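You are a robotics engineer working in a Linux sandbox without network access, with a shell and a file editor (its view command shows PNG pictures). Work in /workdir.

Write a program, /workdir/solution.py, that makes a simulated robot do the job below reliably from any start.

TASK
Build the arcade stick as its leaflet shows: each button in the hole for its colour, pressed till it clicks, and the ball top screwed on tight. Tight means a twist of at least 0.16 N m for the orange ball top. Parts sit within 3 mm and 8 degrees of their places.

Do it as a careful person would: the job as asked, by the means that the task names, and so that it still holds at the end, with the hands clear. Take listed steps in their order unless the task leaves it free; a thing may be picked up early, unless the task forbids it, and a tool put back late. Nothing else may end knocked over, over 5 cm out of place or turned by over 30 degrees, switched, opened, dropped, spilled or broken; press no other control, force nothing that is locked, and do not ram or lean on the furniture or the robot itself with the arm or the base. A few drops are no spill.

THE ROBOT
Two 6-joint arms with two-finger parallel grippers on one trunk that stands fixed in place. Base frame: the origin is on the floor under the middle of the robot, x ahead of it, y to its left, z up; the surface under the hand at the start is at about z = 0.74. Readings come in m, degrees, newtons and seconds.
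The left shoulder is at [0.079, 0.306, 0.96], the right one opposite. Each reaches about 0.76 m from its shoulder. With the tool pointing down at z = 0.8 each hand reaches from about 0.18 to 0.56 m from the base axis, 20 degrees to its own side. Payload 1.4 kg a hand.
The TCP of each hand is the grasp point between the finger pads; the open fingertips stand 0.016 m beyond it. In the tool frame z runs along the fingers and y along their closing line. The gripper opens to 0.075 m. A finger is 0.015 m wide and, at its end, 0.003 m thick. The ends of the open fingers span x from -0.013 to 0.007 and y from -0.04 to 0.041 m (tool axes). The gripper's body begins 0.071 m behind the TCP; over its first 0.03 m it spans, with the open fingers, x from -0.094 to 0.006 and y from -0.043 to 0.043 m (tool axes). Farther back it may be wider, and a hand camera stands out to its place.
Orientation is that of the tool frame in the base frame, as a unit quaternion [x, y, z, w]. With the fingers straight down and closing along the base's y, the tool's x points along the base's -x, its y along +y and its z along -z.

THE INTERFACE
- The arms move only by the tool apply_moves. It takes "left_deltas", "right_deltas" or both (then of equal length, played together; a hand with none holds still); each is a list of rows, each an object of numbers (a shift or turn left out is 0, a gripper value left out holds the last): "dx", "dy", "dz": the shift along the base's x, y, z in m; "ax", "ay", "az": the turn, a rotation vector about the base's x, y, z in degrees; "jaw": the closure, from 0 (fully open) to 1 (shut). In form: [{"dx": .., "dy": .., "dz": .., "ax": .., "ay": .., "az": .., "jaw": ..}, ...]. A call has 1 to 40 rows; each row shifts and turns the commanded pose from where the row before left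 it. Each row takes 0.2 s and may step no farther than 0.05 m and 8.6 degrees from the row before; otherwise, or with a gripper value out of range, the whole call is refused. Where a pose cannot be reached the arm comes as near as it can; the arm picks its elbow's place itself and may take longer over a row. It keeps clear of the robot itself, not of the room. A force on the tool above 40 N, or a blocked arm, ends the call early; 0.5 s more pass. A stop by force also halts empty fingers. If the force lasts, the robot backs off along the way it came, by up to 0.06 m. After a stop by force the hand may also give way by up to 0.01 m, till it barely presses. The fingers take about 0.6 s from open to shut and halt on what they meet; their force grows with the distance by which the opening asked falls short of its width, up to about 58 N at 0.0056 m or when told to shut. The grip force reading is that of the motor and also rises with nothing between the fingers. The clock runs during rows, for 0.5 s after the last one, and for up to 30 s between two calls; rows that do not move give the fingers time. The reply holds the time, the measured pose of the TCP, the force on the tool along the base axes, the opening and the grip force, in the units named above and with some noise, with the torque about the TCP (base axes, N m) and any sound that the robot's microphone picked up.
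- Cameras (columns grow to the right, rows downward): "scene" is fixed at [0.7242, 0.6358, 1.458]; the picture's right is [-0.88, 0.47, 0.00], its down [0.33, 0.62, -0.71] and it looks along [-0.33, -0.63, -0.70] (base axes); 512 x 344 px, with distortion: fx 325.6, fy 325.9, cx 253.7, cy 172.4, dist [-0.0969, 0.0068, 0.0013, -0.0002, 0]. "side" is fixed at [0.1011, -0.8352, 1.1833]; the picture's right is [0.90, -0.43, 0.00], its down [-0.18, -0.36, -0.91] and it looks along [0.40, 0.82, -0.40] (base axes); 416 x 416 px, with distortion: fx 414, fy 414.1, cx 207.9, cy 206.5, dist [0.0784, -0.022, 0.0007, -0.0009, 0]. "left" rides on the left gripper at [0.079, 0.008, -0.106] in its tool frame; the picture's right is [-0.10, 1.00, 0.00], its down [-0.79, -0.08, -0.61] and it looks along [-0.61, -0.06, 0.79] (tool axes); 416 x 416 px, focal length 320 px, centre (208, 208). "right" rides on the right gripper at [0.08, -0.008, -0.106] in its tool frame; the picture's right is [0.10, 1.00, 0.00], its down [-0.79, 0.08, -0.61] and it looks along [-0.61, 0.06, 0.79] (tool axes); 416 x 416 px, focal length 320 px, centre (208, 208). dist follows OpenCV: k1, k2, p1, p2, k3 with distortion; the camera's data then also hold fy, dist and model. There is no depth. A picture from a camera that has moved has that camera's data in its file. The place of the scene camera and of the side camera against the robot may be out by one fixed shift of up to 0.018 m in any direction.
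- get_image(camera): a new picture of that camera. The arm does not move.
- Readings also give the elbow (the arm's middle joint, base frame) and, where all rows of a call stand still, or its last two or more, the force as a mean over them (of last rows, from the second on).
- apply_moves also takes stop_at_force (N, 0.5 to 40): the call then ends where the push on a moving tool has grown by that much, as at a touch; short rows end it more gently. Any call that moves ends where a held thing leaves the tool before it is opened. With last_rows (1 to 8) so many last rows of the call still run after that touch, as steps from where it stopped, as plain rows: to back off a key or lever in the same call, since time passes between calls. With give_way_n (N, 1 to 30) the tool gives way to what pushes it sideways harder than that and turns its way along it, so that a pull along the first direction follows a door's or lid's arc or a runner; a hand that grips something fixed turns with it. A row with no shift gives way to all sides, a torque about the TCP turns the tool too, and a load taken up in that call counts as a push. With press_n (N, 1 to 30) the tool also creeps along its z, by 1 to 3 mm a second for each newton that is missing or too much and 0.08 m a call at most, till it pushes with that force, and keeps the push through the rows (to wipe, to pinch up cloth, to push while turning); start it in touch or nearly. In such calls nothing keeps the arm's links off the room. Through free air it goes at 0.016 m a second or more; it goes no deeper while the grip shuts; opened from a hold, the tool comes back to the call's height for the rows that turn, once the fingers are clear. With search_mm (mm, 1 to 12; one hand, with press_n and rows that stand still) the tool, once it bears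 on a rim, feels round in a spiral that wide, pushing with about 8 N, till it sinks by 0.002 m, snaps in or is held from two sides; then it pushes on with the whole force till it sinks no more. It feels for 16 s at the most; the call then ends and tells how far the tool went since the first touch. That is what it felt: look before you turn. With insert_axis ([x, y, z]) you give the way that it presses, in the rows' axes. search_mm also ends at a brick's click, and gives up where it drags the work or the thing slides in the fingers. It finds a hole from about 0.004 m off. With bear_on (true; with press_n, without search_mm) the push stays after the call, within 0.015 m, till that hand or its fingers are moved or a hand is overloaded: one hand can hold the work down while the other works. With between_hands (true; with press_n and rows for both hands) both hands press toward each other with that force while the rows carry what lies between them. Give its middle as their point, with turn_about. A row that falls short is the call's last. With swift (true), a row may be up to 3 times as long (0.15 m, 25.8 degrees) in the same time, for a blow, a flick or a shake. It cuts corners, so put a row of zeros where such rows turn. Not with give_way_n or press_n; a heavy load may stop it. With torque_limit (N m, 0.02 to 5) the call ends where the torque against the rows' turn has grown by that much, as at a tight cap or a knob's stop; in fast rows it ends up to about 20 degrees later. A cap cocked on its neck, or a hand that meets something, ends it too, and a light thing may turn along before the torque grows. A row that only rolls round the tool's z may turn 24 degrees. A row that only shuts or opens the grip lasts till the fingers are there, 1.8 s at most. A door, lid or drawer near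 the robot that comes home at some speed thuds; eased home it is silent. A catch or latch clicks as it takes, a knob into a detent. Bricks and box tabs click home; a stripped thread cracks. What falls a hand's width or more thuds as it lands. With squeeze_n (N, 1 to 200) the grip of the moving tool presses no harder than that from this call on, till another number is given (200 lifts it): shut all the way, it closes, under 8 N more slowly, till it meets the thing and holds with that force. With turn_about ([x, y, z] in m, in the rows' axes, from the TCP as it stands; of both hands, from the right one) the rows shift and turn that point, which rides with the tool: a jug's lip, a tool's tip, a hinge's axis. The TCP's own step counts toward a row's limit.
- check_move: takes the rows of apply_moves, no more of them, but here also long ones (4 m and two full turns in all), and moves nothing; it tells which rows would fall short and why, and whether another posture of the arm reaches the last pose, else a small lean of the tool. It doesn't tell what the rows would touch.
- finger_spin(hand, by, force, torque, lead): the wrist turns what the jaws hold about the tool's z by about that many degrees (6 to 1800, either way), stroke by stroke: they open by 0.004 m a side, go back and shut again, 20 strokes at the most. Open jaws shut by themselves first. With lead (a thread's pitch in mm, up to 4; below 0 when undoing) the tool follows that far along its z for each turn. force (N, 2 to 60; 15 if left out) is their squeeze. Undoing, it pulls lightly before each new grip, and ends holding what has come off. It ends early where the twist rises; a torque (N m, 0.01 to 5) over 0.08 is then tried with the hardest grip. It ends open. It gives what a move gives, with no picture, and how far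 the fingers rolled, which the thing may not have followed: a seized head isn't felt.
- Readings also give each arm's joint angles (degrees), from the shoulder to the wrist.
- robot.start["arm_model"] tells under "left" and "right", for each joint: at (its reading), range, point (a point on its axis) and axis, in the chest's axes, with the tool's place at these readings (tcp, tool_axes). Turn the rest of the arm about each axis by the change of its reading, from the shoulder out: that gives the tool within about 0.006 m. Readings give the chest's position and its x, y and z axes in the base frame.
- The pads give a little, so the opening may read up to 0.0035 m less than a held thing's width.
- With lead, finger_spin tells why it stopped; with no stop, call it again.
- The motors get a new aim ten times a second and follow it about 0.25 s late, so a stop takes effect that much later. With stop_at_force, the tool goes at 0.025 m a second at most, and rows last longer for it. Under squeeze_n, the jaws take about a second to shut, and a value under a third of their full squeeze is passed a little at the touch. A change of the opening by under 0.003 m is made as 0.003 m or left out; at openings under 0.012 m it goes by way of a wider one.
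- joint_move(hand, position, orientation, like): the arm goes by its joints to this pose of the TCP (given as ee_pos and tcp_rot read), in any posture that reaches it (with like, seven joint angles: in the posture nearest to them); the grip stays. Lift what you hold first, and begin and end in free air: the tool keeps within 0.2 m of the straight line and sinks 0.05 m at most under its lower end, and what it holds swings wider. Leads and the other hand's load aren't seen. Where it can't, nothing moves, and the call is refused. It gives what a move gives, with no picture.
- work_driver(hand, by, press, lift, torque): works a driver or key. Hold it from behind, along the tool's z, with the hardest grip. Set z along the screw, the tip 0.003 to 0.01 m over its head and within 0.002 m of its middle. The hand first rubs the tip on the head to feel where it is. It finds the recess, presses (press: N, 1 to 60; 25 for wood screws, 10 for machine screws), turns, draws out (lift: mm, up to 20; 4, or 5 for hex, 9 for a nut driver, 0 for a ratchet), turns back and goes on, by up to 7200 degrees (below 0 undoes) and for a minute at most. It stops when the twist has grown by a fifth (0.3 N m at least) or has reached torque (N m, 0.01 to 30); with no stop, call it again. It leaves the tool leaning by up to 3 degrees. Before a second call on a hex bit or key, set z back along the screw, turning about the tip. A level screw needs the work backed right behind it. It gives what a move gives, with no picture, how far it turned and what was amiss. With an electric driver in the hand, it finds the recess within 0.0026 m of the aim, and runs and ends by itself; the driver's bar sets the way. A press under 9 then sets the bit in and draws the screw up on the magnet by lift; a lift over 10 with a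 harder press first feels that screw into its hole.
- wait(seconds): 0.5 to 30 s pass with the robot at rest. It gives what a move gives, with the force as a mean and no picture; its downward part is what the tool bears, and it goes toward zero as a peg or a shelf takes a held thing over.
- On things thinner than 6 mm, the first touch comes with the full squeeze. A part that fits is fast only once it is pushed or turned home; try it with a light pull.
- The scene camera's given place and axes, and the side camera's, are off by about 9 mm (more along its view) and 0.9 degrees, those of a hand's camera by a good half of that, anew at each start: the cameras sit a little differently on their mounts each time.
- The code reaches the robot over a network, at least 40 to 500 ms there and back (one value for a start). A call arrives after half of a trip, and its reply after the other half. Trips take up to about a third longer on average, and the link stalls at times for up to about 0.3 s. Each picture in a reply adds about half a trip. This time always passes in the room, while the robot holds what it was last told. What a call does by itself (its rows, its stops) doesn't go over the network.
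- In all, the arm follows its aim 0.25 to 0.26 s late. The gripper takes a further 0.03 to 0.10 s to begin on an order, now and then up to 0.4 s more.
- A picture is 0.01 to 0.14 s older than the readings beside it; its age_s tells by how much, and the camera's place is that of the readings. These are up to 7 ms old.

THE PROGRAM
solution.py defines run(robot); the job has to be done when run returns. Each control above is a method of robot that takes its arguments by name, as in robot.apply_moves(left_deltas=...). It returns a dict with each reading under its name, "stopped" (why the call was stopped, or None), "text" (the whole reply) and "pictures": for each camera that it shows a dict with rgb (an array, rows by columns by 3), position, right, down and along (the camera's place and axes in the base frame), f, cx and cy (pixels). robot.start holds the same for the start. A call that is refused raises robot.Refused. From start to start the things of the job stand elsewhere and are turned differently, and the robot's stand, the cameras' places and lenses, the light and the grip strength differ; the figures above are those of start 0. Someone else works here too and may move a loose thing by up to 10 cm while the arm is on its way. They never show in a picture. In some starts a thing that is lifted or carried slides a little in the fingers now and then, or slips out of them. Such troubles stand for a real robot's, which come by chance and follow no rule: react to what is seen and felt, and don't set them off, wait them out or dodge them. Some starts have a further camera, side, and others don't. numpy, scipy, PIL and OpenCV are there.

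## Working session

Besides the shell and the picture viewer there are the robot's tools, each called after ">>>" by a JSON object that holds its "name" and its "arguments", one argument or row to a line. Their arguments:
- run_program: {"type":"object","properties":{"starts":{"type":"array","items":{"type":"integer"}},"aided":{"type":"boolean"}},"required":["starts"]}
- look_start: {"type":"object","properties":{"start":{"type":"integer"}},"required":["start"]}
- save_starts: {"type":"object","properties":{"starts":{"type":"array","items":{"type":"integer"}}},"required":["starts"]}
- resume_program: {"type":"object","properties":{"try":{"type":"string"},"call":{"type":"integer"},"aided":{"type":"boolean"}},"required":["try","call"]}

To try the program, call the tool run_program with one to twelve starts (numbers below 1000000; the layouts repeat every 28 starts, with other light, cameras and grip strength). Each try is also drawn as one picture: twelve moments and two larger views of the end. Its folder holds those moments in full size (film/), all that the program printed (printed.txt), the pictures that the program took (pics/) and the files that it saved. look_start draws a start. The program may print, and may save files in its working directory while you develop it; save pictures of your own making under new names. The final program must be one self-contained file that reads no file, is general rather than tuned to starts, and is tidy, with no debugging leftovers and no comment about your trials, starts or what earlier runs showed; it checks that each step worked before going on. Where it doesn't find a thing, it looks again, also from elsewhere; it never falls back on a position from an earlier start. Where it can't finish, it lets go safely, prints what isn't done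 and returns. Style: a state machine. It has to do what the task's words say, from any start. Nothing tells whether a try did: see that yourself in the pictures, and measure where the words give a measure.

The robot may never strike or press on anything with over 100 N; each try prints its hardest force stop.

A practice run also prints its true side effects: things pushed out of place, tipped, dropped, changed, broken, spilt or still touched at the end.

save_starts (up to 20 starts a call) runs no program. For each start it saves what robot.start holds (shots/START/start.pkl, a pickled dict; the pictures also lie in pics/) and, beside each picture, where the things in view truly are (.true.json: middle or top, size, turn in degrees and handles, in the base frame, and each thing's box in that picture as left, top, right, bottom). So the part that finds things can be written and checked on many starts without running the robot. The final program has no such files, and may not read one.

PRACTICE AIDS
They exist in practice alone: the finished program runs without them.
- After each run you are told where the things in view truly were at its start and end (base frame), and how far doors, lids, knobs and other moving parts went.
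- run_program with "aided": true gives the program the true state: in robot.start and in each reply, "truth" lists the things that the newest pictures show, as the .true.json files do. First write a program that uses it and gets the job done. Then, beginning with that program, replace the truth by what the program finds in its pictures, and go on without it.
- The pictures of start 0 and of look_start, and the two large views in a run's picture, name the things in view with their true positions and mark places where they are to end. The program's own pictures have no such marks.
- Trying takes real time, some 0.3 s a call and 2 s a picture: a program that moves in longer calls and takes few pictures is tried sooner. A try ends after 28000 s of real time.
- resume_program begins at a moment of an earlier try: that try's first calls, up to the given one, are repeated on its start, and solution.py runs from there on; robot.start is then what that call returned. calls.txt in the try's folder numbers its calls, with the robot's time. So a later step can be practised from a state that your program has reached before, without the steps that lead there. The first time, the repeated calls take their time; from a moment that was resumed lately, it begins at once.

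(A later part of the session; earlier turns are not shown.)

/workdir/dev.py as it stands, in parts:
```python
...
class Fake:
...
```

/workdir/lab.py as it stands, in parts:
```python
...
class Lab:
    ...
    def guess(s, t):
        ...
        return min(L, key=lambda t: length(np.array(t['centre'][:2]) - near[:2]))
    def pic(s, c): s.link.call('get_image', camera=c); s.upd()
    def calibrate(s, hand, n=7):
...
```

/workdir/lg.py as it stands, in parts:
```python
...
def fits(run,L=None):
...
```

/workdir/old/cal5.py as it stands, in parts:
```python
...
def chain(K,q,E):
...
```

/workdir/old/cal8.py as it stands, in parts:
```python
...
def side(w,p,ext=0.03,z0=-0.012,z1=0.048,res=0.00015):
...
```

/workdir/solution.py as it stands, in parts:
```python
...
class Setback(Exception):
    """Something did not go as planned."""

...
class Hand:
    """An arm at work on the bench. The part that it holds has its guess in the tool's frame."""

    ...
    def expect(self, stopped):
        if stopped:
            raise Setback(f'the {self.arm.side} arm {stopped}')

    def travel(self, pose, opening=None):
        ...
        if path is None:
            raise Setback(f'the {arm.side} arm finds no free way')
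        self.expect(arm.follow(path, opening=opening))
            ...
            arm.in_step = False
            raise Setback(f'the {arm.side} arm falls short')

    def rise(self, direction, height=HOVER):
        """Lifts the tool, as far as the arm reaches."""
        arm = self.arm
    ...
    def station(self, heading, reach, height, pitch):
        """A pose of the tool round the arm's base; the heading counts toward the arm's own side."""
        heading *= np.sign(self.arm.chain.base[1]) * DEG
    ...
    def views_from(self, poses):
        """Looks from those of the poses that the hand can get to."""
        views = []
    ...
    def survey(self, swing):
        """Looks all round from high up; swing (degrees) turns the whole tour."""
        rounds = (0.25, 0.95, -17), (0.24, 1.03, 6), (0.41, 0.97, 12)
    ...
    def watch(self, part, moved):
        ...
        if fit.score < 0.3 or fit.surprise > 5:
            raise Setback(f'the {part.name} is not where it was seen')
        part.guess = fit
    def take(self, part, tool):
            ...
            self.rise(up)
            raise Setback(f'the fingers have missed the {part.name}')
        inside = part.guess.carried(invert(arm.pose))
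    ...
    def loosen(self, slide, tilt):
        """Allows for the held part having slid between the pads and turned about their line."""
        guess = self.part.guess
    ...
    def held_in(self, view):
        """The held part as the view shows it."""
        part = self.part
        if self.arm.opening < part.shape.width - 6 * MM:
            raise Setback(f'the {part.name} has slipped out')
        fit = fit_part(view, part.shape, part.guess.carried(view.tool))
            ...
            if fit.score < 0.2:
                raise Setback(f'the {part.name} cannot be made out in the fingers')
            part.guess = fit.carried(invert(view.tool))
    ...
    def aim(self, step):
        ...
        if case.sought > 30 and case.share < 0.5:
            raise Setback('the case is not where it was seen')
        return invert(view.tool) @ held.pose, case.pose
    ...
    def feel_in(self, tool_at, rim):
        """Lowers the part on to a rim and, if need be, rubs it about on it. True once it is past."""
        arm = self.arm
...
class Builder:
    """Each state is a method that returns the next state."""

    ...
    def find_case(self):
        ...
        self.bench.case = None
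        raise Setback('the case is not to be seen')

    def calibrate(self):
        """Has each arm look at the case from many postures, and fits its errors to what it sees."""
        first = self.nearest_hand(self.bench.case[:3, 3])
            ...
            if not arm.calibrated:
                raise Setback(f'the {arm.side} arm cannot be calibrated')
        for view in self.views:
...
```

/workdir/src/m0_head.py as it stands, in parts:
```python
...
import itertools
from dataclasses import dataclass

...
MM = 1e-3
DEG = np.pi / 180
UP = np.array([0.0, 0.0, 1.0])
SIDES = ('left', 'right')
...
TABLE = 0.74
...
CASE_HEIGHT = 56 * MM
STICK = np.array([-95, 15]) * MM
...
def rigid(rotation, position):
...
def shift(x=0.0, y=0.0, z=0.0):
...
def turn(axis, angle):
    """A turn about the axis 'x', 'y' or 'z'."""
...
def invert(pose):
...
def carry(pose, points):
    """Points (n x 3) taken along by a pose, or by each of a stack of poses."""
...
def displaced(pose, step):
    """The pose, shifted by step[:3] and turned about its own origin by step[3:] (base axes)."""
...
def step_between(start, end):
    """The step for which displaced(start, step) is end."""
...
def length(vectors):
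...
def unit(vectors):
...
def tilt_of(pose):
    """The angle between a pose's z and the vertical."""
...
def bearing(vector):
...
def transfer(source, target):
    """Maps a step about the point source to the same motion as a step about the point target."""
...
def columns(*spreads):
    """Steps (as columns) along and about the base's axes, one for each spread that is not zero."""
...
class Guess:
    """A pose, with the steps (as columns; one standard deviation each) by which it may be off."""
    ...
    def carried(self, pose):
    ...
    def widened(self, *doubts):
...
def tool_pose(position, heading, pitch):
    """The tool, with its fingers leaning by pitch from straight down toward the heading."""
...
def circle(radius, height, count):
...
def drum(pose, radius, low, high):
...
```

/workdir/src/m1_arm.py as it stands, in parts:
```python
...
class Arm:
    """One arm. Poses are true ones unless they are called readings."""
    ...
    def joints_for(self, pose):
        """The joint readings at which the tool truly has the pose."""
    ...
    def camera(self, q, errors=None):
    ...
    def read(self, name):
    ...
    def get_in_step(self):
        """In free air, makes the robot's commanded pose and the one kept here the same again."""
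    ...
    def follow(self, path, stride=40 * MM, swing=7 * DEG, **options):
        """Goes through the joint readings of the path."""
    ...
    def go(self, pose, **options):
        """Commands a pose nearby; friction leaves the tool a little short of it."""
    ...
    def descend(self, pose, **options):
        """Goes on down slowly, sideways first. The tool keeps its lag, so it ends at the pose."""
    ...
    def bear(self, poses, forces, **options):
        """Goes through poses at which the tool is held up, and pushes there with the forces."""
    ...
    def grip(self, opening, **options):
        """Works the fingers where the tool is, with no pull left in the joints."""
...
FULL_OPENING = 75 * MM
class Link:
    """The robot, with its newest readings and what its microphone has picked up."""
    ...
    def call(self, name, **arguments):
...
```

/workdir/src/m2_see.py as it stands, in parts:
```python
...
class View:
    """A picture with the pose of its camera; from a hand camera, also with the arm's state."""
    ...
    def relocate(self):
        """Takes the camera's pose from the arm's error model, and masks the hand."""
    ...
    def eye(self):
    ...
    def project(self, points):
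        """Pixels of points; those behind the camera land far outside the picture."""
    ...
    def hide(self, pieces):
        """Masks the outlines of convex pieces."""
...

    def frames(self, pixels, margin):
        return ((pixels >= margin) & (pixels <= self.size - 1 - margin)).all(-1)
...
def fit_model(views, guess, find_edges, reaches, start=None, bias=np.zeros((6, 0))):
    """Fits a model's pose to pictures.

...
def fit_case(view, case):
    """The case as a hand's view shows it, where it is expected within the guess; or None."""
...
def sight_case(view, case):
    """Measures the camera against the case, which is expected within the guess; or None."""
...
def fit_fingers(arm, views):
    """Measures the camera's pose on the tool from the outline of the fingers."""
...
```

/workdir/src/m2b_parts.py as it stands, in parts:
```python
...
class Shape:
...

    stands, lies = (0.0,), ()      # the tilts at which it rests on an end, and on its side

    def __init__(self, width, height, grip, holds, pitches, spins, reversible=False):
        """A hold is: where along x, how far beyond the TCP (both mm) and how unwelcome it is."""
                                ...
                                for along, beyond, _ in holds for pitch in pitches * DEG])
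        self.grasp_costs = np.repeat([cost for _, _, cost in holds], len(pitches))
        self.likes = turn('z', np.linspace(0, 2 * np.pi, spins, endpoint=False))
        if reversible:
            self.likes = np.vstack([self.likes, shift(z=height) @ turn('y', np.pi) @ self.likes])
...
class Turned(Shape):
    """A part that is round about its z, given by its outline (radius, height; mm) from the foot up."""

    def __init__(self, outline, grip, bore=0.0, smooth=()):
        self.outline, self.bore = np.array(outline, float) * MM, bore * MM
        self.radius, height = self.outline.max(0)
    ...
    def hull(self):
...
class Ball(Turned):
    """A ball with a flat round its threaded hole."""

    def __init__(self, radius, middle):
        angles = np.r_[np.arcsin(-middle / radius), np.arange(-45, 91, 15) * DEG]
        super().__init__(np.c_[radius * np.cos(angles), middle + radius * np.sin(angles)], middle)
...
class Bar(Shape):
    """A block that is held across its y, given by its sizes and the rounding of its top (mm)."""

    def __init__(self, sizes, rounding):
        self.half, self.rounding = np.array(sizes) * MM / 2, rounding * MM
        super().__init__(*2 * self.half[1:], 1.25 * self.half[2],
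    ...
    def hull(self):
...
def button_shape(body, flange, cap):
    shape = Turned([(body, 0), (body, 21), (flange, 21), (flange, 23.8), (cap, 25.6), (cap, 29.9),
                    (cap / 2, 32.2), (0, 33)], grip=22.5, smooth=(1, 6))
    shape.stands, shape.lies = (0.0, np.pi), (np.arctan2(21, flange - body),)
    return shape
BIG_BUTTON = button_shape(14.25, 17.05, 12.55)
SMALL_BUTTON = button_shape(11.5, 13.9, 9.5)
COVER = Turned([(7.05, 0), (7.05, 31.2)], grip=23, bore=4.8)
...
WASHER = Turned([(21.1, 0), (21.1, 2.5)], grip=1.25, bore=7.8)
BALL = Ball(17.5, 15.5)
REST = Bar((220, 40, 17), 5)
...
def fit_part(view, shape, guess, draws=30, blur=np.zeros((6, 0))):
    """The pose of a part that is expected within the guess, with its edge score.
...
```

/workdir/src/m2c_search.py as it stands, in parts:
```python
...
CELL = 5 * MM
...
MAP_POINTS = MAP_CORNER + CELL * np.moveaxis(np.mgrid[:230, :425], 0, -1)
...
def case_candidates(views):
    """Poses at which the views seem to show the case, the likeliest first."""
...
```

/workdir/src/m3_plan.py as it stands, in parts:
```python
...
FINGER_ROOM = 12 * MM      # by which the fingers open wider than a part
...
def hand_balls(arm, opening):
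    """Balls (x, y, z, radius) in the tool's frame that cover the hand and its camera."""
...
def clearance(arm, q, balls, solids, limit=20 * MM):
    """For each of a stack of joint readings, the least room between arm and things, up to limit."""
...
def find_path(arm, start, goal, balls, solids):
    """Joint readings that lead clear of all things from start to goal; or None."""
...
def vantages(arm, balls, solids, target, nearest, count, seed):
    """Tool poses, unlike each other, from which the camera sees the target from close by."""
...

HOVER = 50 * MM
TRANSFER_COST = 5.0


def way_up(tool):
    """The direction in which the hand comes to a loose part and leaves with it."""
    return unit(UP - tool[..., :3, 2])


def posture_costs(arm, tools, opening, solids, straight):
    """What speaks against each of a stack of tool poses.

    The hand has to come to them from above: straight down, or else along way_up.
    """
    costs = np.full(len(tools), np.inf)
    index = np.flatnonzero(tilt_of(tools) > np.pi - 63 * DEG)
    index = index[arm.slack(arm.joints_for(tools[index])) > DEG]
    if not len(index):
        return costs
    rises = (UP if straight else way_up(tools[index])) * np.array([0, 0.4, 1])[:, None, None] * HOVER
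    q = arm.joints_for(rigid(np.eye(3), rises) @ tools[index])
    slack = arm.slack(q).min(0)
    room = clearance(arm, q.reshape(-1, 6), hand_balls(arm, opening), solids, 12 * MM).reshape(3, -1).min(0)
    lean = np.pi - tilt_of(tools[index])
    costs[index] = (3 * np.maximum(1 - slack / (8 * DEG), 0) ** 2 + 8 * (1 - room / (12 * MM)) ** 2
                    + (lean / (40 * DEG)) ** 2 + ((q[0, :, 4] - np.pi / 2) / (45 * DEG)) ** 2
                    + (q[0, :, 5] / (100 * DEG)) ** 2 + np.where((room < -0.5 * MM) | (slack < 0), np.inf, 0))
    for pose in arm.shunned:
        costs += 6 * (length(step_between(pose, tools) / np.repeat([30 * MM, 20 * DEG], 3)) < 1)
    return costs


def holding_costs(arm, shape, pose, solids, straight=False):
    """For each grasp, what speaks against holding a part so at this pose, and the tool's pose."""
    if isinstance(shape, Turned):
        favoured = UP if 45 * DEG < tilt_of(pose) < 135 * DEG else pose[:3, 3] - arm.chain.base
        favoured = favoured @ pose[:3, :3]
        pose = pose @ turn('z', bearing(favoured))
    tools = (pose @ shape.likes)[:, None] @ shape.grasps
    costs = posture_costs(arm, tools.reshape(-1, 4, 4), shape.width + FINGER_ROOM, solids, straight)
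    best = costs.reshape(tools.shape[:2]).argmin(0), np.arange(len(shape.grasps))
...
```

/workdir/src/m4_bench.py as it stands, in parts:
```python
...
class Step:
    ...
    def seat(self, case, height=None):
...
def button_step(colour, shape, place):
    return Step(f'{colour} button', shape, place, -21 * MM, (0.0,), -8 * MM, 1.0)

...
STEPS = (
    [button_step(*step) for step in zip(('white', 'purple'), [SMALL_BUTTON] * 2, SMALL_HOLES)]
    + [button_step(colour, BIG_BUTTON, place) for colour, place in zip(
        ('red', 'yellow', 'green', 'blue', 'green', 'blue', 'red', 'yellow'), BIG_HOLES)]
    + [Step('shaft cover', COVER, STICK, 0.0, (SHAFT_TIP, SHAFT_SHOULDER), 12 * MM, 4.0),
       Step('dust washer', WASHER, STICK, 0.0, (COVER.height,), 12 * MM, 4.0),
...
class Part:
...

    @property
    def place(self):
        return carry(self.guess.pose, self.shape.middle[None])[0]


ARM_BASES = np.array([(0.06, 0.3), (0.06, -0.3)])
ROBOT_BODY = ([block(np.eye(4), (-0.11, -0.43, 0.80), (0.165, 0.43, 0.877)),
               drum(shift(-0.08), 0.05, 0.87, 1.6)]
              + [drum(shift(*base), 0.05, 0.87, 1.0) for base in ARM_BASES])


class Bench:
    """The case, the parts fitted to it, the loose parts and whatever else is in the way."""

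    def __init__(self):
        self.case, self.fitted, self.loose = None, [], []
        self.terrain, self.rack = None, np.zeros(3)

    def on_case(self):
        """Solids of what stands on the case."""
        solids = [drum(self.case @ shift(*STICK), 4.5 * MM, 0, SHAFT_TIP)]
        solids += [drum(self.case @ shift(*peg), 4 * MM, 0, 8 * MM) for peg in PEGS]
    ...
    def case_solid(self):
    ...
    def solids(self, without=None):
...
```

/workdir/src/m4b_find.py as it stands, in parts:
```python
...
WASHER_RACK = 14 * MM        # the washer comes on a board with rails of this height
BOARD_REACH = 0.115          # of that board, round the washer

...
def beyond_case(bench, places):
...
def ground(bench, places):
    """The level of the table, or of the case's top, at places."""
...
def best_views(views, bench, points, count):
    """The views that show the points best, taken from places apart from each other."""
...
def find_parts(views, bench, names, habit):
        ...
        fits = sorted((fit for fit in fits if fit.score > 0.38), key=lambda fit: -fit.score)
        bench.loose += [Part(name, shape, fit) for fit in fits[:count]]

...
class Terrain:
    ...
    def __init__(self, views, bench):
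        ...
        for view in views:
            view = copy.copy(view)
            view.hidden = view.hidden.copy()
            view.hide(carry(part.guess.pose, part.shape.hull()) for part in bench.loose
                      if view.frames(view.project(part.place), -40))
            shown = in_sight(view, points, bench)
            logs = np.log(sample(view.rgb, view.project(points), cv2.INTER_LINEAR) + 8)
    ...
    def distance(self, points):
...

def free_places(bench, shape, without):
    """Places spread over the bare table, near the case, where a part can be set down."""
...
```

```bash
cd /workdir; tail -2 /tmp/a0; cat > t26.py <<'E'
from t11 import *
def dragged(case,d,c=0.14):
    for k in range(8):
        r=carry(case,np.r_[STICK,0][None])[0]-case[:3,3]; w=np.cross(r,d/8)[2]/(c*c+r@r)
        case=displaced(case,np.r_[d/8-np.cross(w*UP,r),0,0,w])
    return case
for s,k in [(7,12),(9,12),(25,12),(13,3),(24,1),(27,13)]:
    B=bench_of(s); link=Link(Fake(load(s))); arms=[Arm(link,h) for h in SIDES]; st=STEPS[k]; case=B.case
    part=max((p for p in B.loose if p.name==st.name),key=lambda p:p.place[0])
    for x in STEPS[:min(k,10)]:
        B.loose.remove(min((p for p in B.loose if p.name==x.name),key=lambda p:p.place[0])); B.fitted.append(x)
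    print(s,st.name)
    for dist in (0.02,0.03,0.045,0.06):
        o=''
        for a in range(0,360,30):
            B.case=dragged(case,dist*np.array([np.cos(a*DEG),np.sin(a*DEG),0]))
            gap=min(B.case_solid().distance(carry(p.guess.pose,p.shape.hull())).min() for p in B.loose)
            S=B.solids(part)
            c=min(holding_costs(arm,part.shape,part.guess.pose if k<13 else st.seat(B.case,st.release),S,k==13)[0].min() for arm in arms)
            o+='%4s%s'%('%.0f'%c if c<99 else '-','x' if gap<0.004 else ' ')
        print('  ',dist,o)
E
OMP_NUM_THREADS=1 python3 t26.py
```

```text
24 R35 NONE(0.664) R35 R0 R0 R10 L35 R0 R0 L50R0 L30 L30 L30/r128@36 L20$20 12s
26 R25 R20 R0 L45 R0 R25 R5 R15 R20 R35 R0 L20 L40$18/r168@18 L15 10s
7 ball top
   0.02    -    -    -    -    -    -   13    -    -    -    -    - 
   0.03    -    -    -    -    -    8    4    6    -    -    -    - 
   0.045    -x   -x   -    -    -    3    2    2    7    -    -    -x
   0.06    -x   -x   -    -   11    2    2    2    3    -    -x   -x
9 ball top
   0.02    -    -    -    -    -    -    -    -    -    -    -    - 
   0.03    -    -    -    -x   -    -    9   10    -    -    -    - 
   0.045    -x   -x   -x   -x   -x   6    6    3   10    -    -    -x
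   0.06    -x   -x   -x   -x   -x   6x   4    2    6    -    -x   -x
25 ball top
   0.02    -    -    -    -    -    -    -    -    -    -    -    - 
   0.03    -    -    -    -    -    -   12   11    -    -    -    - 
   0.045    -    -    -    -    -    6    6    6    7    -    -    - 
   0.06    -x   -    -x   -x   -x   6    5    6    6    -    -    -x
13 yellow button
   0.02    -    -    -    -    -    7    4    3    5    8    -    - 
   0.03    -    -    -    -    -    3    2    2    3    8    -    - 
   0.045    -x   -x   -    -    6    2    2    2    2    6x   8x   -x
   0.06    -x   -x   -x   -    3    2    2    2    2x   3x   8x   -x
24 purple button
   0.02    -    -    -    -    -    -    -    -    -    -    -    - 
   0.03    -x   -    -    -    -   10    5    7   10    -    -    -x
   0.045    -x   -x   -    -    -    3x   2x   2x   3    3    -x   -x
   0.06    -x   -x   -    -    9    3x   2x   2    2    2    5    -x
27 palm rest
   0.02    -    -    -    -    -   10   10   12    -    -    -    - 
   0.03    -    -    -    -   10    7    7    8    -    -    -    - 
   0.045    -    -    -    -    8    7    7    7   11    -    -    - 
   0.06    -    -    -    -    7    7    6    7    8    -    -    - 
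```

```bash
cd /workdir; python3 - <<'E'
def sub(p, *pairs):
    s=open(p).read()
    for a,b in pairs:
        assert s.count(a)==1,(p,a,s.count(a))
        s=s.replace(a,b)
    open(p,'w').write(s)
sub('src/m2b_parts.py',
("""    stands, lies = (0.0,), ()      # the tilts at which it rests on an end, and on its side
""","""    stands, lies = (0.0,), ()      # the tilts at which it rests on an end, and on its side
    slants = np.zeros(1)           # by which the pads may be out of level as they take it
"""),
("""        self.grasp_costs = np.repeat([cost for _, _, cost in holds], len(pitches))
""","""        self.grasp_costs = np.repeat([cost for _, _, cost in holds], len(pitches))
        self.head = self           # what shows of it once it is fitted
"""),
('''    """A part that is round about its z, given by its outline (radius, height; mm) from the foot up."""
''','''    """A part that is round about its z, given by its outline (radius, height; mm) from the foot up."""

    faces = (1, 1, 0)              # the axes that span the directions in which pads can lie on it
'''),
('''    """A ball with a flat round its threaded hole."""
''','''    """A ball with a flat round its threaded hole."""

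    faces = (1, 1, 1)
'''),
('''    """A block that is held across its y, given by its sizes and the rounding of its top (mm)."""
''','''    """A block that is held across its y, given by its sizes and the rounding of its top (mm)."""

    faces, slants = (0, 1, 0), np.array([0, -3, 3, -6, 6]) * DEG
'''),
("""    shape = Turned([(body, 0), (body, 21), (flange, 21), (flange, 23.8), (cap, 25.6), (cap, 29.9),
                    (cap / 2, 32.2), (0, 33)], grip=22.5, smooth=(1, 6))
""","""    head = [(flange, 21), (flange, 23.8), (cap, 25.6), (cap, 29.9), (cap / 2, 32.2), (0, 33)]
    shape = Turned([(body, 0), (body, 21)] + head, grip=22.5, smooth=(1, 6))
    shape.head = Turned(head, grip=22.5, smooth=(4,))
"""))
s=open('src/m3_plan.py').read()
s=s[:s.index("HOVER = 50 * MM")]+'''HOVER = 50 * MM
TRANSFER_COST = 5.0


def on_table(pose):
    return pose[..., 2, 3] < TABLE + CASE_HEIGHT - 12 * MM


def way_up(tool):
    """The direction in which the hand comes to a part and leaves: over the case, straight up."""
    return unit(UP - tool[..., :3, 2] * on_table(tool)[..., None])


def posture_costs(arm, tools, opening, solids, care=0.0):
    """What speaks against each of a stack of tool poses; care is the extra weight of their lean."""
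    costs = np.full(len(tools), np.inf)
    index = np.flatnonzero(tilt_of(tools) > np.pi - 63 * DEG)
    if len(index):
        index = index[arm.slack(arm.joints_for(tools[index])) > DEG]
    if not len(index):
        return costs
    rises = way_up(tools[index]) * np.array([0, 0.4, 1])[:, None, None] * HOVER
    q = arm.joints_for(rigid(np.eye(3), rises) @ tools[index])
    slack = arm.slack(q).min(0)
    room = clearance(arm, q.reshape(-1, 6), hand_balls(arm, opening), solids, 12 * MM).reshape(3, -1).min(0)
    lean = np.pi - tilt_of(tools[index])
    costs[index] = (3 * np.maximum(1 - slack / (8 * DEG), 0) ** 2 + 8 * (1 - room / (12 * MM)) ** 2
                    + (lean / (40 * DEG)) ** 2 + care * (lean / (30 * DEG)) ** 2
                    + ((q[0, :, 4] - np.pi / 2) / (45 * DEG)) ** 2 + (q[0, :, 5] / (100 * DEG)) ** 2
                    + np.where((room < -0.5 * MM) | (slack < 0), np.inf, 0))
    for pose in arm.shunned:
        costs += 6 * (length(step_between(pose, tools) / np.repeat([30 * MM, 20 * DEG], 3)) < 1)
    return costs


def holding_costs(arm, shape, pose, solids, care=0.0):
    """For each grasp, what speaks against holding a part so at this pose, and the tool's pose."""
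    if isinstance(shape, Turned):
        favoured = UP if 45 * DEG < tilt_of(pose) < 135 * DEG else pose[:3, 3] - arm.chain.base
        pose = pose @ turn('z', bearing(favoured @ pose[:3, :3]))
    slants = shape.slants if on_table(pose) else np.zeros(1)
    slanted = shift(*shape.middle) @ turn('x', slants) @ shift(*-shape.middle)
    tools = ((pose @ shape.likes)[:, None] @ slanted).reshape(-1, 1, 4, 4) @ shape.grasps
    costs = posture_costs(arm, tools.reshape(-1, 4, 4), shape.width + FINGER_ROOM, solids, care)
    costs = costs.reshape(tools.shape[:2]) + np.tile(abs(slants) / (2 * DEG), len(shape.likes))[:, None]
    best = costs.argmin(0), np.arange(len(shape.grasps))
    return costs[best], tools[best]


@dataclass
class Transfer:
    """One arm takes a part with the tool at a pose, and brings it to a spot or else to its seat."""
    cost: float
    arm: Arm
    take: np.ndarray
    spot: np.ndarray


def plan_transfer(arms, step, pose, seat, find_spots, solids, direct=True):
    """The first transfer on the cheapest way from where a part is to its seat.

    The way may lead over spots: poses at which the part is set down and taken anew. Unless
    direct is true, it has to lead over one at which the part stands upright.
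    """
    shape = step.shape

    def options(pose, care=0.0):
        costs, tools = zip(*(holding_costs(arm, shape, pose, solids, care) for arm in arms))
        return np.concatenate(costs), np.concatenate(tools)

    taking, takes = options(pose)
    grasping = np.tile(shape.grasp_costs, len(arms))
    seating = options(seat, step.care)[0] + grasping
    onward, goals = seating + (0 if direct else np.inf), np.full(len(seating), -1)
    spots = find_spots() if (taking + onward).min() > taking.min() + seating.min() + TRANSFER_COST + 1 else []
    if spots:
        resting = np.array([options(spot)[0] for spot in spots])
        trusted = np.array([[direct or tilt_of(spot) < DEG] for spot in spots])
        for _ in range(3):
            remaining = (resting + np.where(trusted, np.minimum(seating, onward), onward)).min(1)
            by_spot = resting + grasping + TRANSFER_COST + remaining[:, None]
            better = by_spot.min(0) < onward
            onward[better], goals[better] = by_spot.min(0)[better], by_spot.argmin(0)[better]
    k = (taking + onward).argmin()
    return Transfer(taking[k] + onward[k], arms[k // len(shape.grasps)], takes[k],
                    spots[goals[k]] if goals[k] >= 0 else None)


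def plan_delivery(arm, part, goals, solids, care=0.0):
    """The best pose of the tool at which the part that it holds is at one of the goals; or None."""
    likes = part.shape.likes
    if isinstance(part.shape, Turned):
        likes = (likes[:, None] @ turn('z', np.arange(5) * 3 * DEG)).reshape(-1, 4, 4)
    tools = (np.reshape(goals, (-1, 1, 4, 4)) @ likes @ invert(part.guess.pose)).reshape(-1, 4, 4)
    costs = posture_costs(arm, tools, part.shape.width + FINGER_ROOM, solids, care)
    return tools[costs.argmin()] if np.isfinite(costs).any() else None


def tools_about(arm, point, beyond, pitches):
    """Tool poses (pitches x headings, clockwise) that have a point so far beyond their TCP."""
    headings = bearing(point - arm.chain.base) + np.arange(108, -109, -4) * DEG
    return tool_pose(point, headings, np.array(pitches)[:, None] * DEG) @ shift(z=-beyond)


def plan_touch(arms, point, beyond, opening, solids):
    """The arm and the tool's pose, as upright as may be, with which to get at a point; or None.

    The first of the arms is preferred.
    """
    plans = []
    for arm in arms:
        tools = tools_about(arm, point, beyond, range(-30, 61, 5))[:, ::3].reshape(-1, 4, 4)
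        costs = posture_costs(arm, tools, opening, solids, care=2) + 2 * (arm is not arms[0])
        plans += [(costs.min(), arm, tools[costs.argmin()])] * bool(np.isfinite(costs).any())
    return min(plans, key=lambda plan: plan[0])[1:] if plans else None


def plan_stroke(arms, centre, opening, solids):
    """The arm and the tool's poses for the best clockwise stroke round a ball; or None."""
    plans = []
    for arm in arms:
        for tools in tools_about(arm, centre, 7 * MM, range(-12, 50, 6)):
            costs = posture_costs(arm, tools, opening, solids)
            runs, _ = ndimage.label(costs < 5.5)
            run = runs == np.bincount(runs, runs > 0).argmax()
            if runs.any() and run.sum() > 8:
                plans.append((min(run.sum(), 40) / (2 + costs[run].mean()), arm, tools[run][-40:]))
    return max(plans, key=lambda plan: plan[0])[1:] if plans else None


def dragged(case, way):
    """About where the case ends when it is slid over the table by its shaft."""
    for _ in range(8):
        lever = case[:3, :2] @ STICK
        spin = np.cross(lever, way / 8) / (0.14 ** 2 + lever @ lever)
        case = displaced(case, np.r_[way / 8 - np.cross(spin, lever), spin])
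    return case
'''
open('src/m3_plan.py','w').write(s)
sub('src/m4_bench.py',
("-21 * MM, (0.0,), -8 * MM, 1.0)","-21 * MM, (0.0,), -10 * MM, 1.0)"),
("""    def on_case(self):
        \"\"\"Solids of what stands on the case.\"\"\"
""","""    @property
    def steps(self):
        \"\"\"The steps that are still to do.\"\"\"
        return STEPS[len(self.fitted):]

    def missing(self):
        \"\"\"The names of the parts that are needed and whose places are not known.\"\"\"
        needed = Counter(step.name for step in self.steps)
        return list((needed - Counter(part.name for part in self.loose)).elements())

    def with_case(self, case):
        other = copy.copy(self)
        other.case = case
        return other

    def on_case(self):
        \"\"\"Solids of what stands on the case.\"\"\"
"""))
sub('src/m0_head.py',("from dataclasses import dataclass","from collections import Counter\nfrom dataclasses import dataclass"))
sub('src/m2_see.py',
("""    def frames(self, pixels, margin):""","""    def without(self, pieces):
        \"\"\"The same view with further pieces masked.\"\"\"
        view = copy.copy(self)
        view.hidden = self.hidden.copy()
        view.hide(pieces)
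        return view

    def frames(self, pixels, margin):"""))
sub('src/m4b_find.py',
("""            view = copy.copy(view)
            view.hidden = view.hidden.copy()
            view.hide(carry(part.guess.pose, part.shape.hull()) for part in bench.loose
                      if view.frames(view.project(part.place), -40))
""","""            view = view.without(carry(part.guess.pose, part.shape.hull()) for part in bench.loose
                                if view.frames(view.project(part.place), -40))
"""))
E
cat > src/m5_hand.py <<'E'


# ---------------------------------------------------------------------------------------------
# What a hand can do

class Setback(Exception):
    """Something did not go as planned."""


HARDEST = 200              # N; asks for the gripper's full force
STILL = np.zeros(6)
PROBE = 10 * MM            # how far a part is sent past a rim, to tell whether it follows
FEELING = 1.5              # N; the push with which a part feels its way in
FINGERTIP = 16 * MM        # beyond the TCP
BALL_OPENING = BALL.width + 20 * MM
BALL_SQUEEZE = 12          # N; the pads slip on the ball before its thread could strip
BALL_TORQUE = 0.22         # N m; a margin above the twist that makes the ball tight
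SHAFT_OPENING = 32 * MM
FINE_DOUBT = columns(MM, MM, 0, 0, 0, 0.3 * DEG)      # of the case's pose, once it is measured


def case_in(view, bench):
    """The case as the view shows it between what stands on it, near where it is thought to be."""
    view = view.without(solid.corners() for solid in bench.on_case())
    return fit_case(view, Guess(bench.case, FINE_DOUBT))


class Hand:
    """An arm at work on the bench. The part that it holds has its guess in the tool's frame."""

    def __init__(self, arm, bench):
        self.arm, self.bench = arm, bench
        self.part, self.parked, self.tours = None, False, 0

    # -- getting about

    def look(self):
        reply = self.arm.link.call('get_image', camera=self.arm.side)
        return View(reply['pictures'][self.arm.side], self.arm)

    def balls(self, opening=None):
        balls = hand_balls(self.arm, max(self.arm.opening, opening or 0))
        if self.part:
            points = carry(self.part.guess.pose, self.part.shape.hull())
            balls = np.vstack([balls, np.c_[points, np.zeros(len(points))]])
        return balls

    def expect(self, stopped):
        if stopped:
            raise Setback(f'the {self.arm.side} arm {stopped}')

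    def travel(self, pose, opening=None):
        arm, self.parked = self.arm, False
        arm.get_in_step()
        path = find_path(arm, arm.q, arm.joints_for(pose), self.balls(opening), self.bench.solids())
        if path is None:
            raise Setback(f'the {arm.side} arm finds no free way')
        self.expect(arm.follow(path, opening=opening))
        if length(step_between(arm.command, arm.reading) / np.repeat([25 * MM, 6 * DEG], 3)) > 1:
            arm.in_step = False
            raise Setback(f'the {arm.side} arm falls short')

    def come_above(self, tool, opening=None, height=HOVER):
        self.travel(shift(*way_up(tool) * height) @ tool, opening)

    def rise(self, height=HOVER):
        """Lifts the tool, as far as the arm reaches."""
        arm = self.arm
        q = arm.joints_for(rigid(np.eye(3), np.linspace(0, height, 6)[:, None] * way_up(arm.pose)) @ arm.pose)
        self.expect(arm.follow(q[:max(np.cumprod(arm.slack(q) > 0).sum(), 2)]))

    def station(self, heading, reach, height, pitch):
        """A pose of the tool round the arm's base; the heading counts toward the arm's own side."""
        heading *= np.sign(self.arm.chain.base[1]) * DEG
        place = self.arm.chain.base + [reach * np.cos(heading), reach * np.sin(heading), height]
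        return tool_pose(place, heading, pitch * DEG)

    def park(self):
        if not self.parked:
            self.travel(self.station(60, 0.24, 1.0, 0))
            self.parked = True

    def views_from(self, poses):
        """Looks from those of the poses that the hand can get to."""
        for pose in poses:
            try:
                self.travel(pose, None if self.part else FULL_OPENING)
            except Setback:
                continue
            yield self.look()

    def views_of(self, target, nearest, count):
        self.tours += 1
        return self.views_from(vantages(self.arm, self.balls(FULL_OPENING), self.bench.solids(),
                                        target, nearest, count, self.tours))

    def survey(self, swing):
        """Looks all round from high up; swing (degrees) turns the whole tour."""
        rounds = (0.25, 0.95, -17), (0.24, 1.03, 6), (0.41, 0.97, 12)
        return self.views_from(self.station(heading + swing, *pose)
                               for k, pose in enumerate(rounds)
                               for heading in range(100 - 12 * k, -55, -35)[::(-1) ** k])

    def get_clear(self):
        """Lifts the hand off what it may touch, with its part if it still holds that freely."""
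        if self.part and (self.has_lost() or self.part.shape is BALL and self.is_caught()):
            self.part = None
        if not self.part:
            self.arm.grip(self.arm.opening + FINGER_ROOM)
        self.rise(np.clip(TABLE + 0.16 - self.arm.pose[2, 3], 0, 0.08))

    # -- taking and leaving parts

    def watch(self, part, drift):
        """Measures a loose part anew, after the camera may have drifted by so much."""
        fit = fit_part(self.look(), part.shape, part.guess.widened(columns(*[drift] * 3, 0, 0, 0)))
        if fit.score < 0.3 or fit.surprise > 5:
            self.bench.loose.remove(part)
            raise Setback(f'the {part.name} is not where it was seen')
        part.guess = fit

    def take(self, part, tool):
        arm, shape = self.arm, part.shape
        grasp, up = invert(part.guess.pose) @ tool, way_up(tool)
        self.come_above(tool, shape.width + FINGER_ROOM)
        blur = transfer(arm.camera(arm.q)[:3, 3], part.guess.pose[:3, 3]) @ arm.doubt(arm.q)
        part.guess = part.guess.widened(blur * np.repeat([[1], [0]], 3, 0), columns(3 * MM, 3 * MM, 0, 0, 0, 0))
        self.watch(part, 0.3 * MM)
        for height in (18 * MM, 0, 0):
            target = shift(*up * height) @ part.guess.pose @ grasp
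            miss = length(target[:3, 3] - arm.pose[:3, 3])
            if miss > 2 * MM:
                self.expect(arm.descend(target))
                self.watch(part, 0.3 * MM + 0.005 * miss)
        self.bench.loose.remove(part)
        self.expect(arm.grip(0, squeeze_n=HARDEST))
        if not -5 * MM < arm.opening - shape.width < 2 * MM:
            raise Setback(f'the fingers have missed the {part.name}')
        self.part = Part(part.name, shape, squared(shape, part.guess.carried(invert(arm.pose))))
        self.loosen(0.6 * MM, DEG)
        self.rise()

    def loosen(self, slide, tilt):
        """Allows for the held part having slid between the pads and turned about their line."""
        pivot = transfer(self.part.place, self.part.guess.pose[:3, 3])
        self.part.guess = self.part.guess.widened(columns(slide, 0.3 * MM, slide, 0, 0, 0),
                                                  pivot @ columns(0, 0, 0, 0.5 * DEG, tilt, 0.5 * DEG))

    def has_lost(self):
        return self.arm.opening < self.part.shape.width - 6 * MM

    def held_in(self, view):
        """The held part as the view shows it."""
        part = self.part
        if self.has_lost():
            raise Setback(f'the {part.name} has slipped out')
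        fit = fit_part(view, part.shape, part.guess.carried(view.tool))
        if fit.score < 0.25 or fit.surprise > 3.5:
            self.loosen(3 * MM, 10 * DEG)
            fit = fit_part(view, part.shape, part.guess.carried(view.tool), draws=120)
            if fit.score < 0.2:
                raise Setback(f'the {part.name} cannot be made out in the fingers')
            part.guess = fit.carried(invert(view.tool))
            self.loosen(0.3 * MM, DEG)
        return fit

    def let_go(self):
        part, self.part = self.part, None
        self.expect(self.arm.grip(part.shape.width + FINGER_ROOM))
        self.rise()

    def set_down(self, tool):
        """Sets the part on the table, where it would be with the tool at this pose."""
        arm, part = self.arm, self.part
        spot = tool @ part.guess.pose
        self.come_above(tool)
        view = self.look()
        inside = invert(view.tool) @ self.held_in(view).pose
        self.expect(arm.descend(shift(z=-3 * MM) @ spot @ invert(inside)))
        left = displaced(spot, step_between(spot, arm.pose @ inside) * [1, 1, 0, 0, 0, 1])
        guess = Guess(left, columns(MM, MM, 0.5 * MM, 0, 0, 2 * DEG * (part.shape is REST)))
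        self.bench.loose.append(Part(part.name, part.shape, guess, part.shape is not BALL and tilt_of(left) < DEG))
        self.let_go()

    # -- fitting parts

    def aim(self, step):
        """Looks at the held part and the case. Returns the tool's pose, as a function of the
        part's height, that has the part above its seat."""
        view = self.look()
        held = self.held_in(view)
        case = case_in(view.without([carry(held.seen, step.shape.hull())]), self.bench)
        if case is None or case.sought > 30 and case.share < 0.5:
            raise Setback('the case is not where it was seen')
        likes = step.seat(case.pose, 0) @ step.shape.likes
        seat = likes[(likes[:, :3, :3] * held.pose[:3, :3]).sum((1, 2)).argmax()]
        if step.shape is not REST:
            seat = seat @ turn('z', bearing((invert(seat) @ held.pose)[:3, 0]))
        tool = seat @ invert(held.pose) @ view.tool
        q = self.arm.joints_for(shift(z=step.release) @ tool)[None]
        if self.arm.slack(q) < 0 or clearance(self.arm, q, hand_balls(self.arm, self.arm.opening),
                                              self.bench.solids()) < -3 * MM:
            raise Setback(f'the {step.name} has shifted too far in the fingers')
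        return lambda height: shift(z=height) @ tool

    def feel_in(self, tool_at, rim, widths):
        """Lowers the part on to a rim and, if need be, rubs it about on it. True once it is past."""
        arm, rows = self.arm, np.arange(1, 41)
        for width in widths:
            if width:
                spiral = width * MM * np.sin(rows * np.pi / 40) * np.exp(2j * np.pi * rows / 7 + 1j * width)
                self.expect(arm.bear(shift(spiral.real, spiral.imag) @ tool_at(rim), -FEELING * UP))
            self.expect(arm.descend(tool_at(rim - PROBE)))
            if arm.pose[2, 3] < tool_at(rim - PROBE / 3)[2, 3]:
                return True
        return False

    def is_caught(self):
        """Whether the held part stays where it is under a light pull."""
        before = self.arm.pose
        self.expect(self.arm.go(shift(z=12 * MM) @ before, stride=3 * MM))
        return self.arm.pose[2, 3] - before[2, 3] < 4 * MM

    def insert(self, step, tool):
        """Puts the part into its seat, where it would be let go with the tool at this pose."""
        arm, top = self.arm, step.rims[0]
        above = shift(z=top - step.release) @ tool
        self.travel(shift(z=25 * MM) @ above)
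        for widths in ((0, 3, 4.5), (0, 4, 6), (0, 5, 7)):
            self.expect(arm.descend(shift(z=12 * MM) @ above))
            tool_at = self.aim(step)
            if all(self.feel_in(tool_at, rim, widths) for rim in step.rims) or (
                    step.shape is BALL and self.is_caught()):
                self.expect(arm.descend(tool_at(step.release)))
                return self.let_go()
            above = tool_at(top)
            self.expect(arm.go(shift(z=22 * MM) @ above, stride=5 * MM))
        raise Setback(f'the {step.name} does not go in')

    def press(self, tool):
        """Presses with the shut fingers, harder and harder. True once something has clicked."""
        arm = self.arm
        tool = tool @ shift(x=np.clip(35 * MM * tool[2, 0], -6 * MM, 6 * MM))      # to their lowest edge
        self.come_above(tool, 0, 20 * MM)
        self.expect(arm.descend(tool))
        arm.link.sounds.clear()
        for force in (15, 21, 28):
            ramp = force * np.r_[np.linspace(0, 1, 8), 1, 1, 0.6, 0.3, 0]
            self.expect(arm.bear(np.tile(tool, (len(ramp), 1, 1)), -ramp[:, None] * UP))
            if clicked := any('snap' in sound or 'click' in sound for sound in arm.link.sounds):
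                break
        self.rise(35 * MM)
        return clicked

    def come_to(self, tool, opening):
        """Goes down to a pose that is meant against the case. Returns the correction that it needed."""
        self.come_above(tool, opening)
        case = case_in(self.look(), self.bench)
        if case is None or case.sought > 30 and case.share < 0.5:
            raise Setback('the case is not where it was seen')
        correction = case.pose @ invert(self.bench.case)
        self.expect(self.arm.descend(correction @ tool))
        return correction

    def screw(self, stroke):
        """Turns the ball, stroke by stroke, till its twist has twice in a row stopped the hand."""
        arm, middle, stops = self.arm, len(stroke) // 2, 0
        stroke = arm.joints_for(self.come_to(stroke[middle], BALL_OPENING) @ stroke)
        for _ in range(650 // len(stroke)):
            reached = length(stroke - arm.q).argmin()
            self.expect(arm.follow(stroke[:reached + 1:2][::-1], swing=8.3 * DEG))
            self.expect(arm.rows([STILL], opening=0, squeeze_n=BALL_SQUEEZE))
            if abs(arm.opening - BALL.width) > 5 * MM:
                raise Setback('the fingers have missed the ball top')
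            stopped = arm.follow(stroke, torque_limit=BALL_TORQUE)
            arm.grip(BALL_OPENING)
            if stopped and 'torque' not in stopped:
                self.expect(stopped)
            stops = stops + 1 if stopped else 0
            if stops == 2:
                return self.rise()
            arm.get_in_step()
        raise Setback('the ball top does not get tight')

    def drag(self, tool, way):
        """Slides the case over the table by its shaft, pulling harder till it has come along."""
        arm = self.arm
        self.come_to(tool, SHAFT_OPENING)
        self.expect(arm.grip(0, squeeze_n=HARDEST))
        if not 5 * MM < arm.opening < 17 * MM:
            raise Setback('the fingers have missed the shaft')
        start = arm.pose
        for force in np.arange(0, 20, 1.5):
            self.expect(arm.bear((shift(*way) @ start)[None], force * unit(way), stride=3 * MM))
            if (arm.pose - start)[:3, 3] @ unit(way) > length(way) - 3 * MM:
                break
        self.expect(arm.grip(SHAFT_OPENING))
        self.rise()


def squared(shape, inside):
    """The guess at a part in the tool's frame, once the pads have centred and squared it."""
    middle, rotation = carry(inside.pose, shape.middle[None])[0], inside.pose[:3, :3]
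    across = rotation @ unit(rotation[1] * shape.faces)
    swing = transfer(middle, inside.pose[:3, 3]) @ np.r_[0, -middle[1], 0, np.cross(across, [0, 1, 0])]
    return Guess(displaced(inside.pose, swing), inside.doubt * np.c_[[1, 0, 1, 1, 1, 1]])
E
cat > src/m6_builder.py <<'E'


# ---------------------------------------------------------------------------------------------
# The state machine

ROUGH_SPREAD = np.array([20 * MM, 20 * MM, 0, 0, 0, 4 * DEG])    # of a first guess at the case's pose
ROUGH_DOUBT = columns(*ROUGH_SPREAD)
MOST_SETBACKS = 9          # in one step
AWKWARD = 11               # the cost of a hold from which on it pays to slide the case
MOST_SLIDE, MOST_SWING = 42 * MM, 18 * DEG      # of the case, from where it stood


def levelled(case):
    return shift(*case[:2, 3], TABLE + CASE_HEIGHT) @ turn('z', bearing(case[:3, 0]))


class Builder:
    """Each state is a method that returns the next state."""

    def __init__(self, robot):
        self.link, self.bench = Link(robot), Bench()
        self.hands = [Hand(Arm(self.link, side), self.bench) for side in SIDES]
        self.hand = self.hands[0]          # the one at work
        self.views, self.surveys = [], 0
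        self.home = None                   # where the case stood before it was slid
        self.part = self.transfer = self.focus = None
        self.setbacks, self.insertions, self.slides = Counter(), Counter(), Counter()

    def run(self):
        state = self.look_around
        while state:
            try:
                state = state()
            except (Setback, self.link.robot.Refused) as setback:
                print(f'Setback: {setback}.')
                self.setbacks[self.progress] += 1
                state = self.recover if self.setbacks[self.progress] <= MOST_SETBACKS else self.finish

    @property
    def progress(self):
        return len(self.bench.fitted)

    @property
    def step(self):
        return self.bench.steps[0]

    @property
    def arms(self):
        """The arms, the one at work first."""
        return [hand.arm for hand in sorted(self.hands, key=lambda hand: hand is not self.hand)]

    def use(self, arm):
        """Puts an arm to work, with the other out of its way."""
        for hand in self.hands:
            if hand.arm is not arm:
                hand.park()
        self.hand = next(hand for hand in self.hands if hand.arm is arm)
        return self.hand

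    def hand_for(self, place):
        """The hand that is to look at a place."""
        if self.hand.part:
            return self.hand
        return self.use(min(self.arms, key=lambda arm: length((place - arm.chain.base)[:2])
                            + 0.06 * (arm is not self.hand.arm)))

    # -- getting to know the scene

    def look_around(self):
        swing = (0, 12, -10)[self.surveys % 3]
        self.views = [view for arm in self.arms for view in self.use(arm).survey(swing)]
        self.surveys += 1
        return self.find_case

    def sees_case(self, pose):
        """Looks closely for the case near a pose, and notes it if the printed rings bear it out."""
        bench = self.bench
        bench.case = pose
        for view in self.hand_for(pose[:3, 3]).views_of(pose[:3, 3], 0.27, 4):
            fit = fit_case(view, Guess(pose, ROUGH_DOUBT))
            if fit and view.arm.calibrated:
                fit = case_in(view, bench.with_case(levelled(fit.pose)))
            if fit and fit.matched > 180 - 5 * self.progress and fit.share > 0.7:
                bench.case = levelled(fit.pose)
                self.views.append(view)
                return True
        return False

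    def find_case(self):
        self.hand.park()
        fixed = [View(self.link.call('get_image', camera=name)['pictures'][name])
                 for name in ('scene', 'side') if name in self.link.robot.start['pictures']]
        known = [] if self.bench.case is None else [self.bench.case]
        if any(map(self.sees_case, known)) or any(map(self.sees_case, case_candidates(fixed + self.views)[:5])):
            return self.bring if self.hand.part else self.calibrate
        self.bench.case = None
        raise Setback('the case is not to be seen')

    def calibrate(self):
        """Has each arm look at the case from many postures, and fits its errors to what it sees."""
        for arm in self.arms:
            rough, earlier = self.bench.case, [view for view in self.views if view.arm is arm]
            close = list(self.use(arm).views_of(rough[:3, 3], 0.2, 3 if arm.calibrated else 7))
            self.views += close
            if arm.calibrated:
                continue
            spread = ROUGH_SPREAD * (1e-3 if any(other.calibrated for other in self.arms) else 1)
            arm.sightings, arm.finger_fit = [], fit_fingers(arm, close + earlier[::4])
            for view in close + earlier:
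                view.relocate()
                doubt = ROUGH_DOUBT / (1 + len(arm.sightings)) ** 2
                sighting = sight_case(view, Guess(self.bench.case, doubt))
                if sighting:
                    arm.sightings.append(sighting)
                    self.bench.case = arm.calibrate(rough, spread)
            if not arm.calibrated:
                raise Setback(f'the {arm.side} arm cannot be calibrated')
        for view in self.views:
            view.relocate()
        return self.take_stock

    def take_stock(self):
        bench = self.bench
        bench.loose, bench.terrain = [], None
        find_parts(self.views, bench, bench.missing(), habit=0.1)
        bench.terrain = Terrain(self.views, bench)
        if bench.rack is None:
            bench.rack = next((part.place for part in bench.loose if part.shape is WASHER), None)
        return self.choose

    # -- fetching a part

    def choose(self):
        if not self.bench.steps:
            return self.finish
        seat = self.step.seat(self.bench.case)[:3, 3]
        parts = [part for part in self.bench.loose if part.name == self.step.name]
        if not parts:
            self.focus = seat
            raise Setback(f'the {self.step.name} is not to be seen')
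        self.part = min(parts, key=lambda part: length(part.place - seat))
        self.focus = self.part.place
        return self.plan if self.part.studied else self.study

    def study(self):
        """Looks at the part from several sides, to see just how it lies."""
        part, shape = self.part, self.part.shape
        views = list(self.hand_for(part.place).views_of(part.place, 0.14 + shape.hull()[:, 0].max(),
                                                        4 if shape is BALL else 2))
        fit = examine(views, self.bench, shape, part.place[:2], bearing(part.guess.pose[:3, 0]), habit=0.04)
        if fit is None or fit.score < 0.35:
            self.bench.loose.remove(part)
            raise Setback(f'the {part.name} is not where it was seen')
        part.guess, part.studied = fit, True
        hole = find_hole(views, self.bench, part.place) if shape is BALL else None
        if hole is not None:
            turned = shift(*part.place) @ turn('z', bearing(-hole)) @ turn('y', np.arccos(-hole[2]))
            part.guess = Guess(shape.resting(turned @ shift(*-shape.middle), ground(self.bench, part.place[:2])),
                               fit.doubt)
        return self.plan

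    def plan(self):
        bench, step, part = self.bench, self.step, self.part
        if self.slides[self.progress] < 2 and self.awkward_steps():
            self.slides[self.progress] += 1
            return self.make_room
        tilt = tilt_of(part.guess.pose)
        self.transfer = plan_transfer(
            self.arms, step, part.guess.pose, step.seat(bench.case, step.release),
            lambda: spots_for(bench, part, lying=tilt > 100 * DEG), bench.solids(part),
            direct=part.shape is not BALL or tilt < DEG)
        if self.transfer.cost == np.inf:
            bench.loose.remove(part)
            raise Setback(f'the {part.name} is out of reach')
        return self.pick

    def awkwardness(self, step, bench):
        """The cost of the harder end of a step: of taking its part, or of holding it at its seat."""
        part = self.part if step is self.step else next(
            (part for part in bench.loose if part.name == step.name), None)
        poses = [step.seat(bench.case, step.release)] + ([part.guess.pose] if part else [])
        return max(min(holding_costs(arm, step.shape, pose, bench.solids(part))[0].min()
                       for arm in self.arms) for pose in poses)

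    def awkward_steps(self):
        """The steps for which the case had better stand elsewhere. As the ball will cover the
        shaft, the steps after it are thought of in time."""
        steps = {COVER: self.bench.steps, BALL: self.bench.steps, REST: []}.get(self.step.shape, [self.step])
        return [step for step in steps if self.awkwardness(step, self.bench) > AWKWARD]

    def make_room(self):
        """Slides the case a little, if that brings a part or its seat within reach."""
        bench, steps = self.bench, self.awkward_steps()
        self.home = bench.case if self.home is None else self.home

        def cost(way):
            moved = bench.with_case(dragged(bench.case, way))
            step = step_between(self.home, moved.case)
            gap = min(moved.case_solid().distance(carry(part.guess.pose, part.shape.hull())).min()
                      for part in bench.loose)
            if way.any() and (length(step[:3]) > MOST_SLIDE or length(step[3:]) > MOST_SWING or gap < 6 * MM):
                return np.inf
            return (sum(min(self.awkwardness(step, moved), 30) for step in steps)
                    + length(way) / (20 * MM) + 6 * max(1 - gap / (20 * MM), 0) * way.any())

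        way = min([np.zeros(3), *np.vstack([circle(far * MM, 0, 18) for far in (20, 30, 40)])], key=cost)
        handle = carry(bench.case, np.r_[STICK, 24 * MM][None])[0]
        touch = plan_touch(self.arms, handle, 6 * MM, SHAFT_OPENING, bench.solids())
        if not way.any() or touch is None:
            self.slides[self.progress] = 2
            return self.plan
        self.use(touch[0]).drag(touch[1], way)
        bench.case = dragged(bench.case, way)
        return self.plan if self.sees_case(bench.case) else self.look_around

    def pick(self):
        self.use(self.transfer.arm).take(self.part, self.transfer.take)
        return self.bring if self.transfer.spot is None else self.hand_over

    def hand_over(self):
        """Sets the part down where it can be taken in a better way."""
        tool = plan_delivery(self.hand.arm, self.hand.part, self.transfer.spot, self.bench.solids())
        if tool is None:
            return self.put_aside
        self.hand.set_down(tool)
        return self.choose

    def put_aside(self):
        hand, bench = self.hand, self.bench
        for lying in (False, True):
            tool = plan_delivery(hand.arm, hand.part, spots_for(bench, hand.part, lying), bench.solids())
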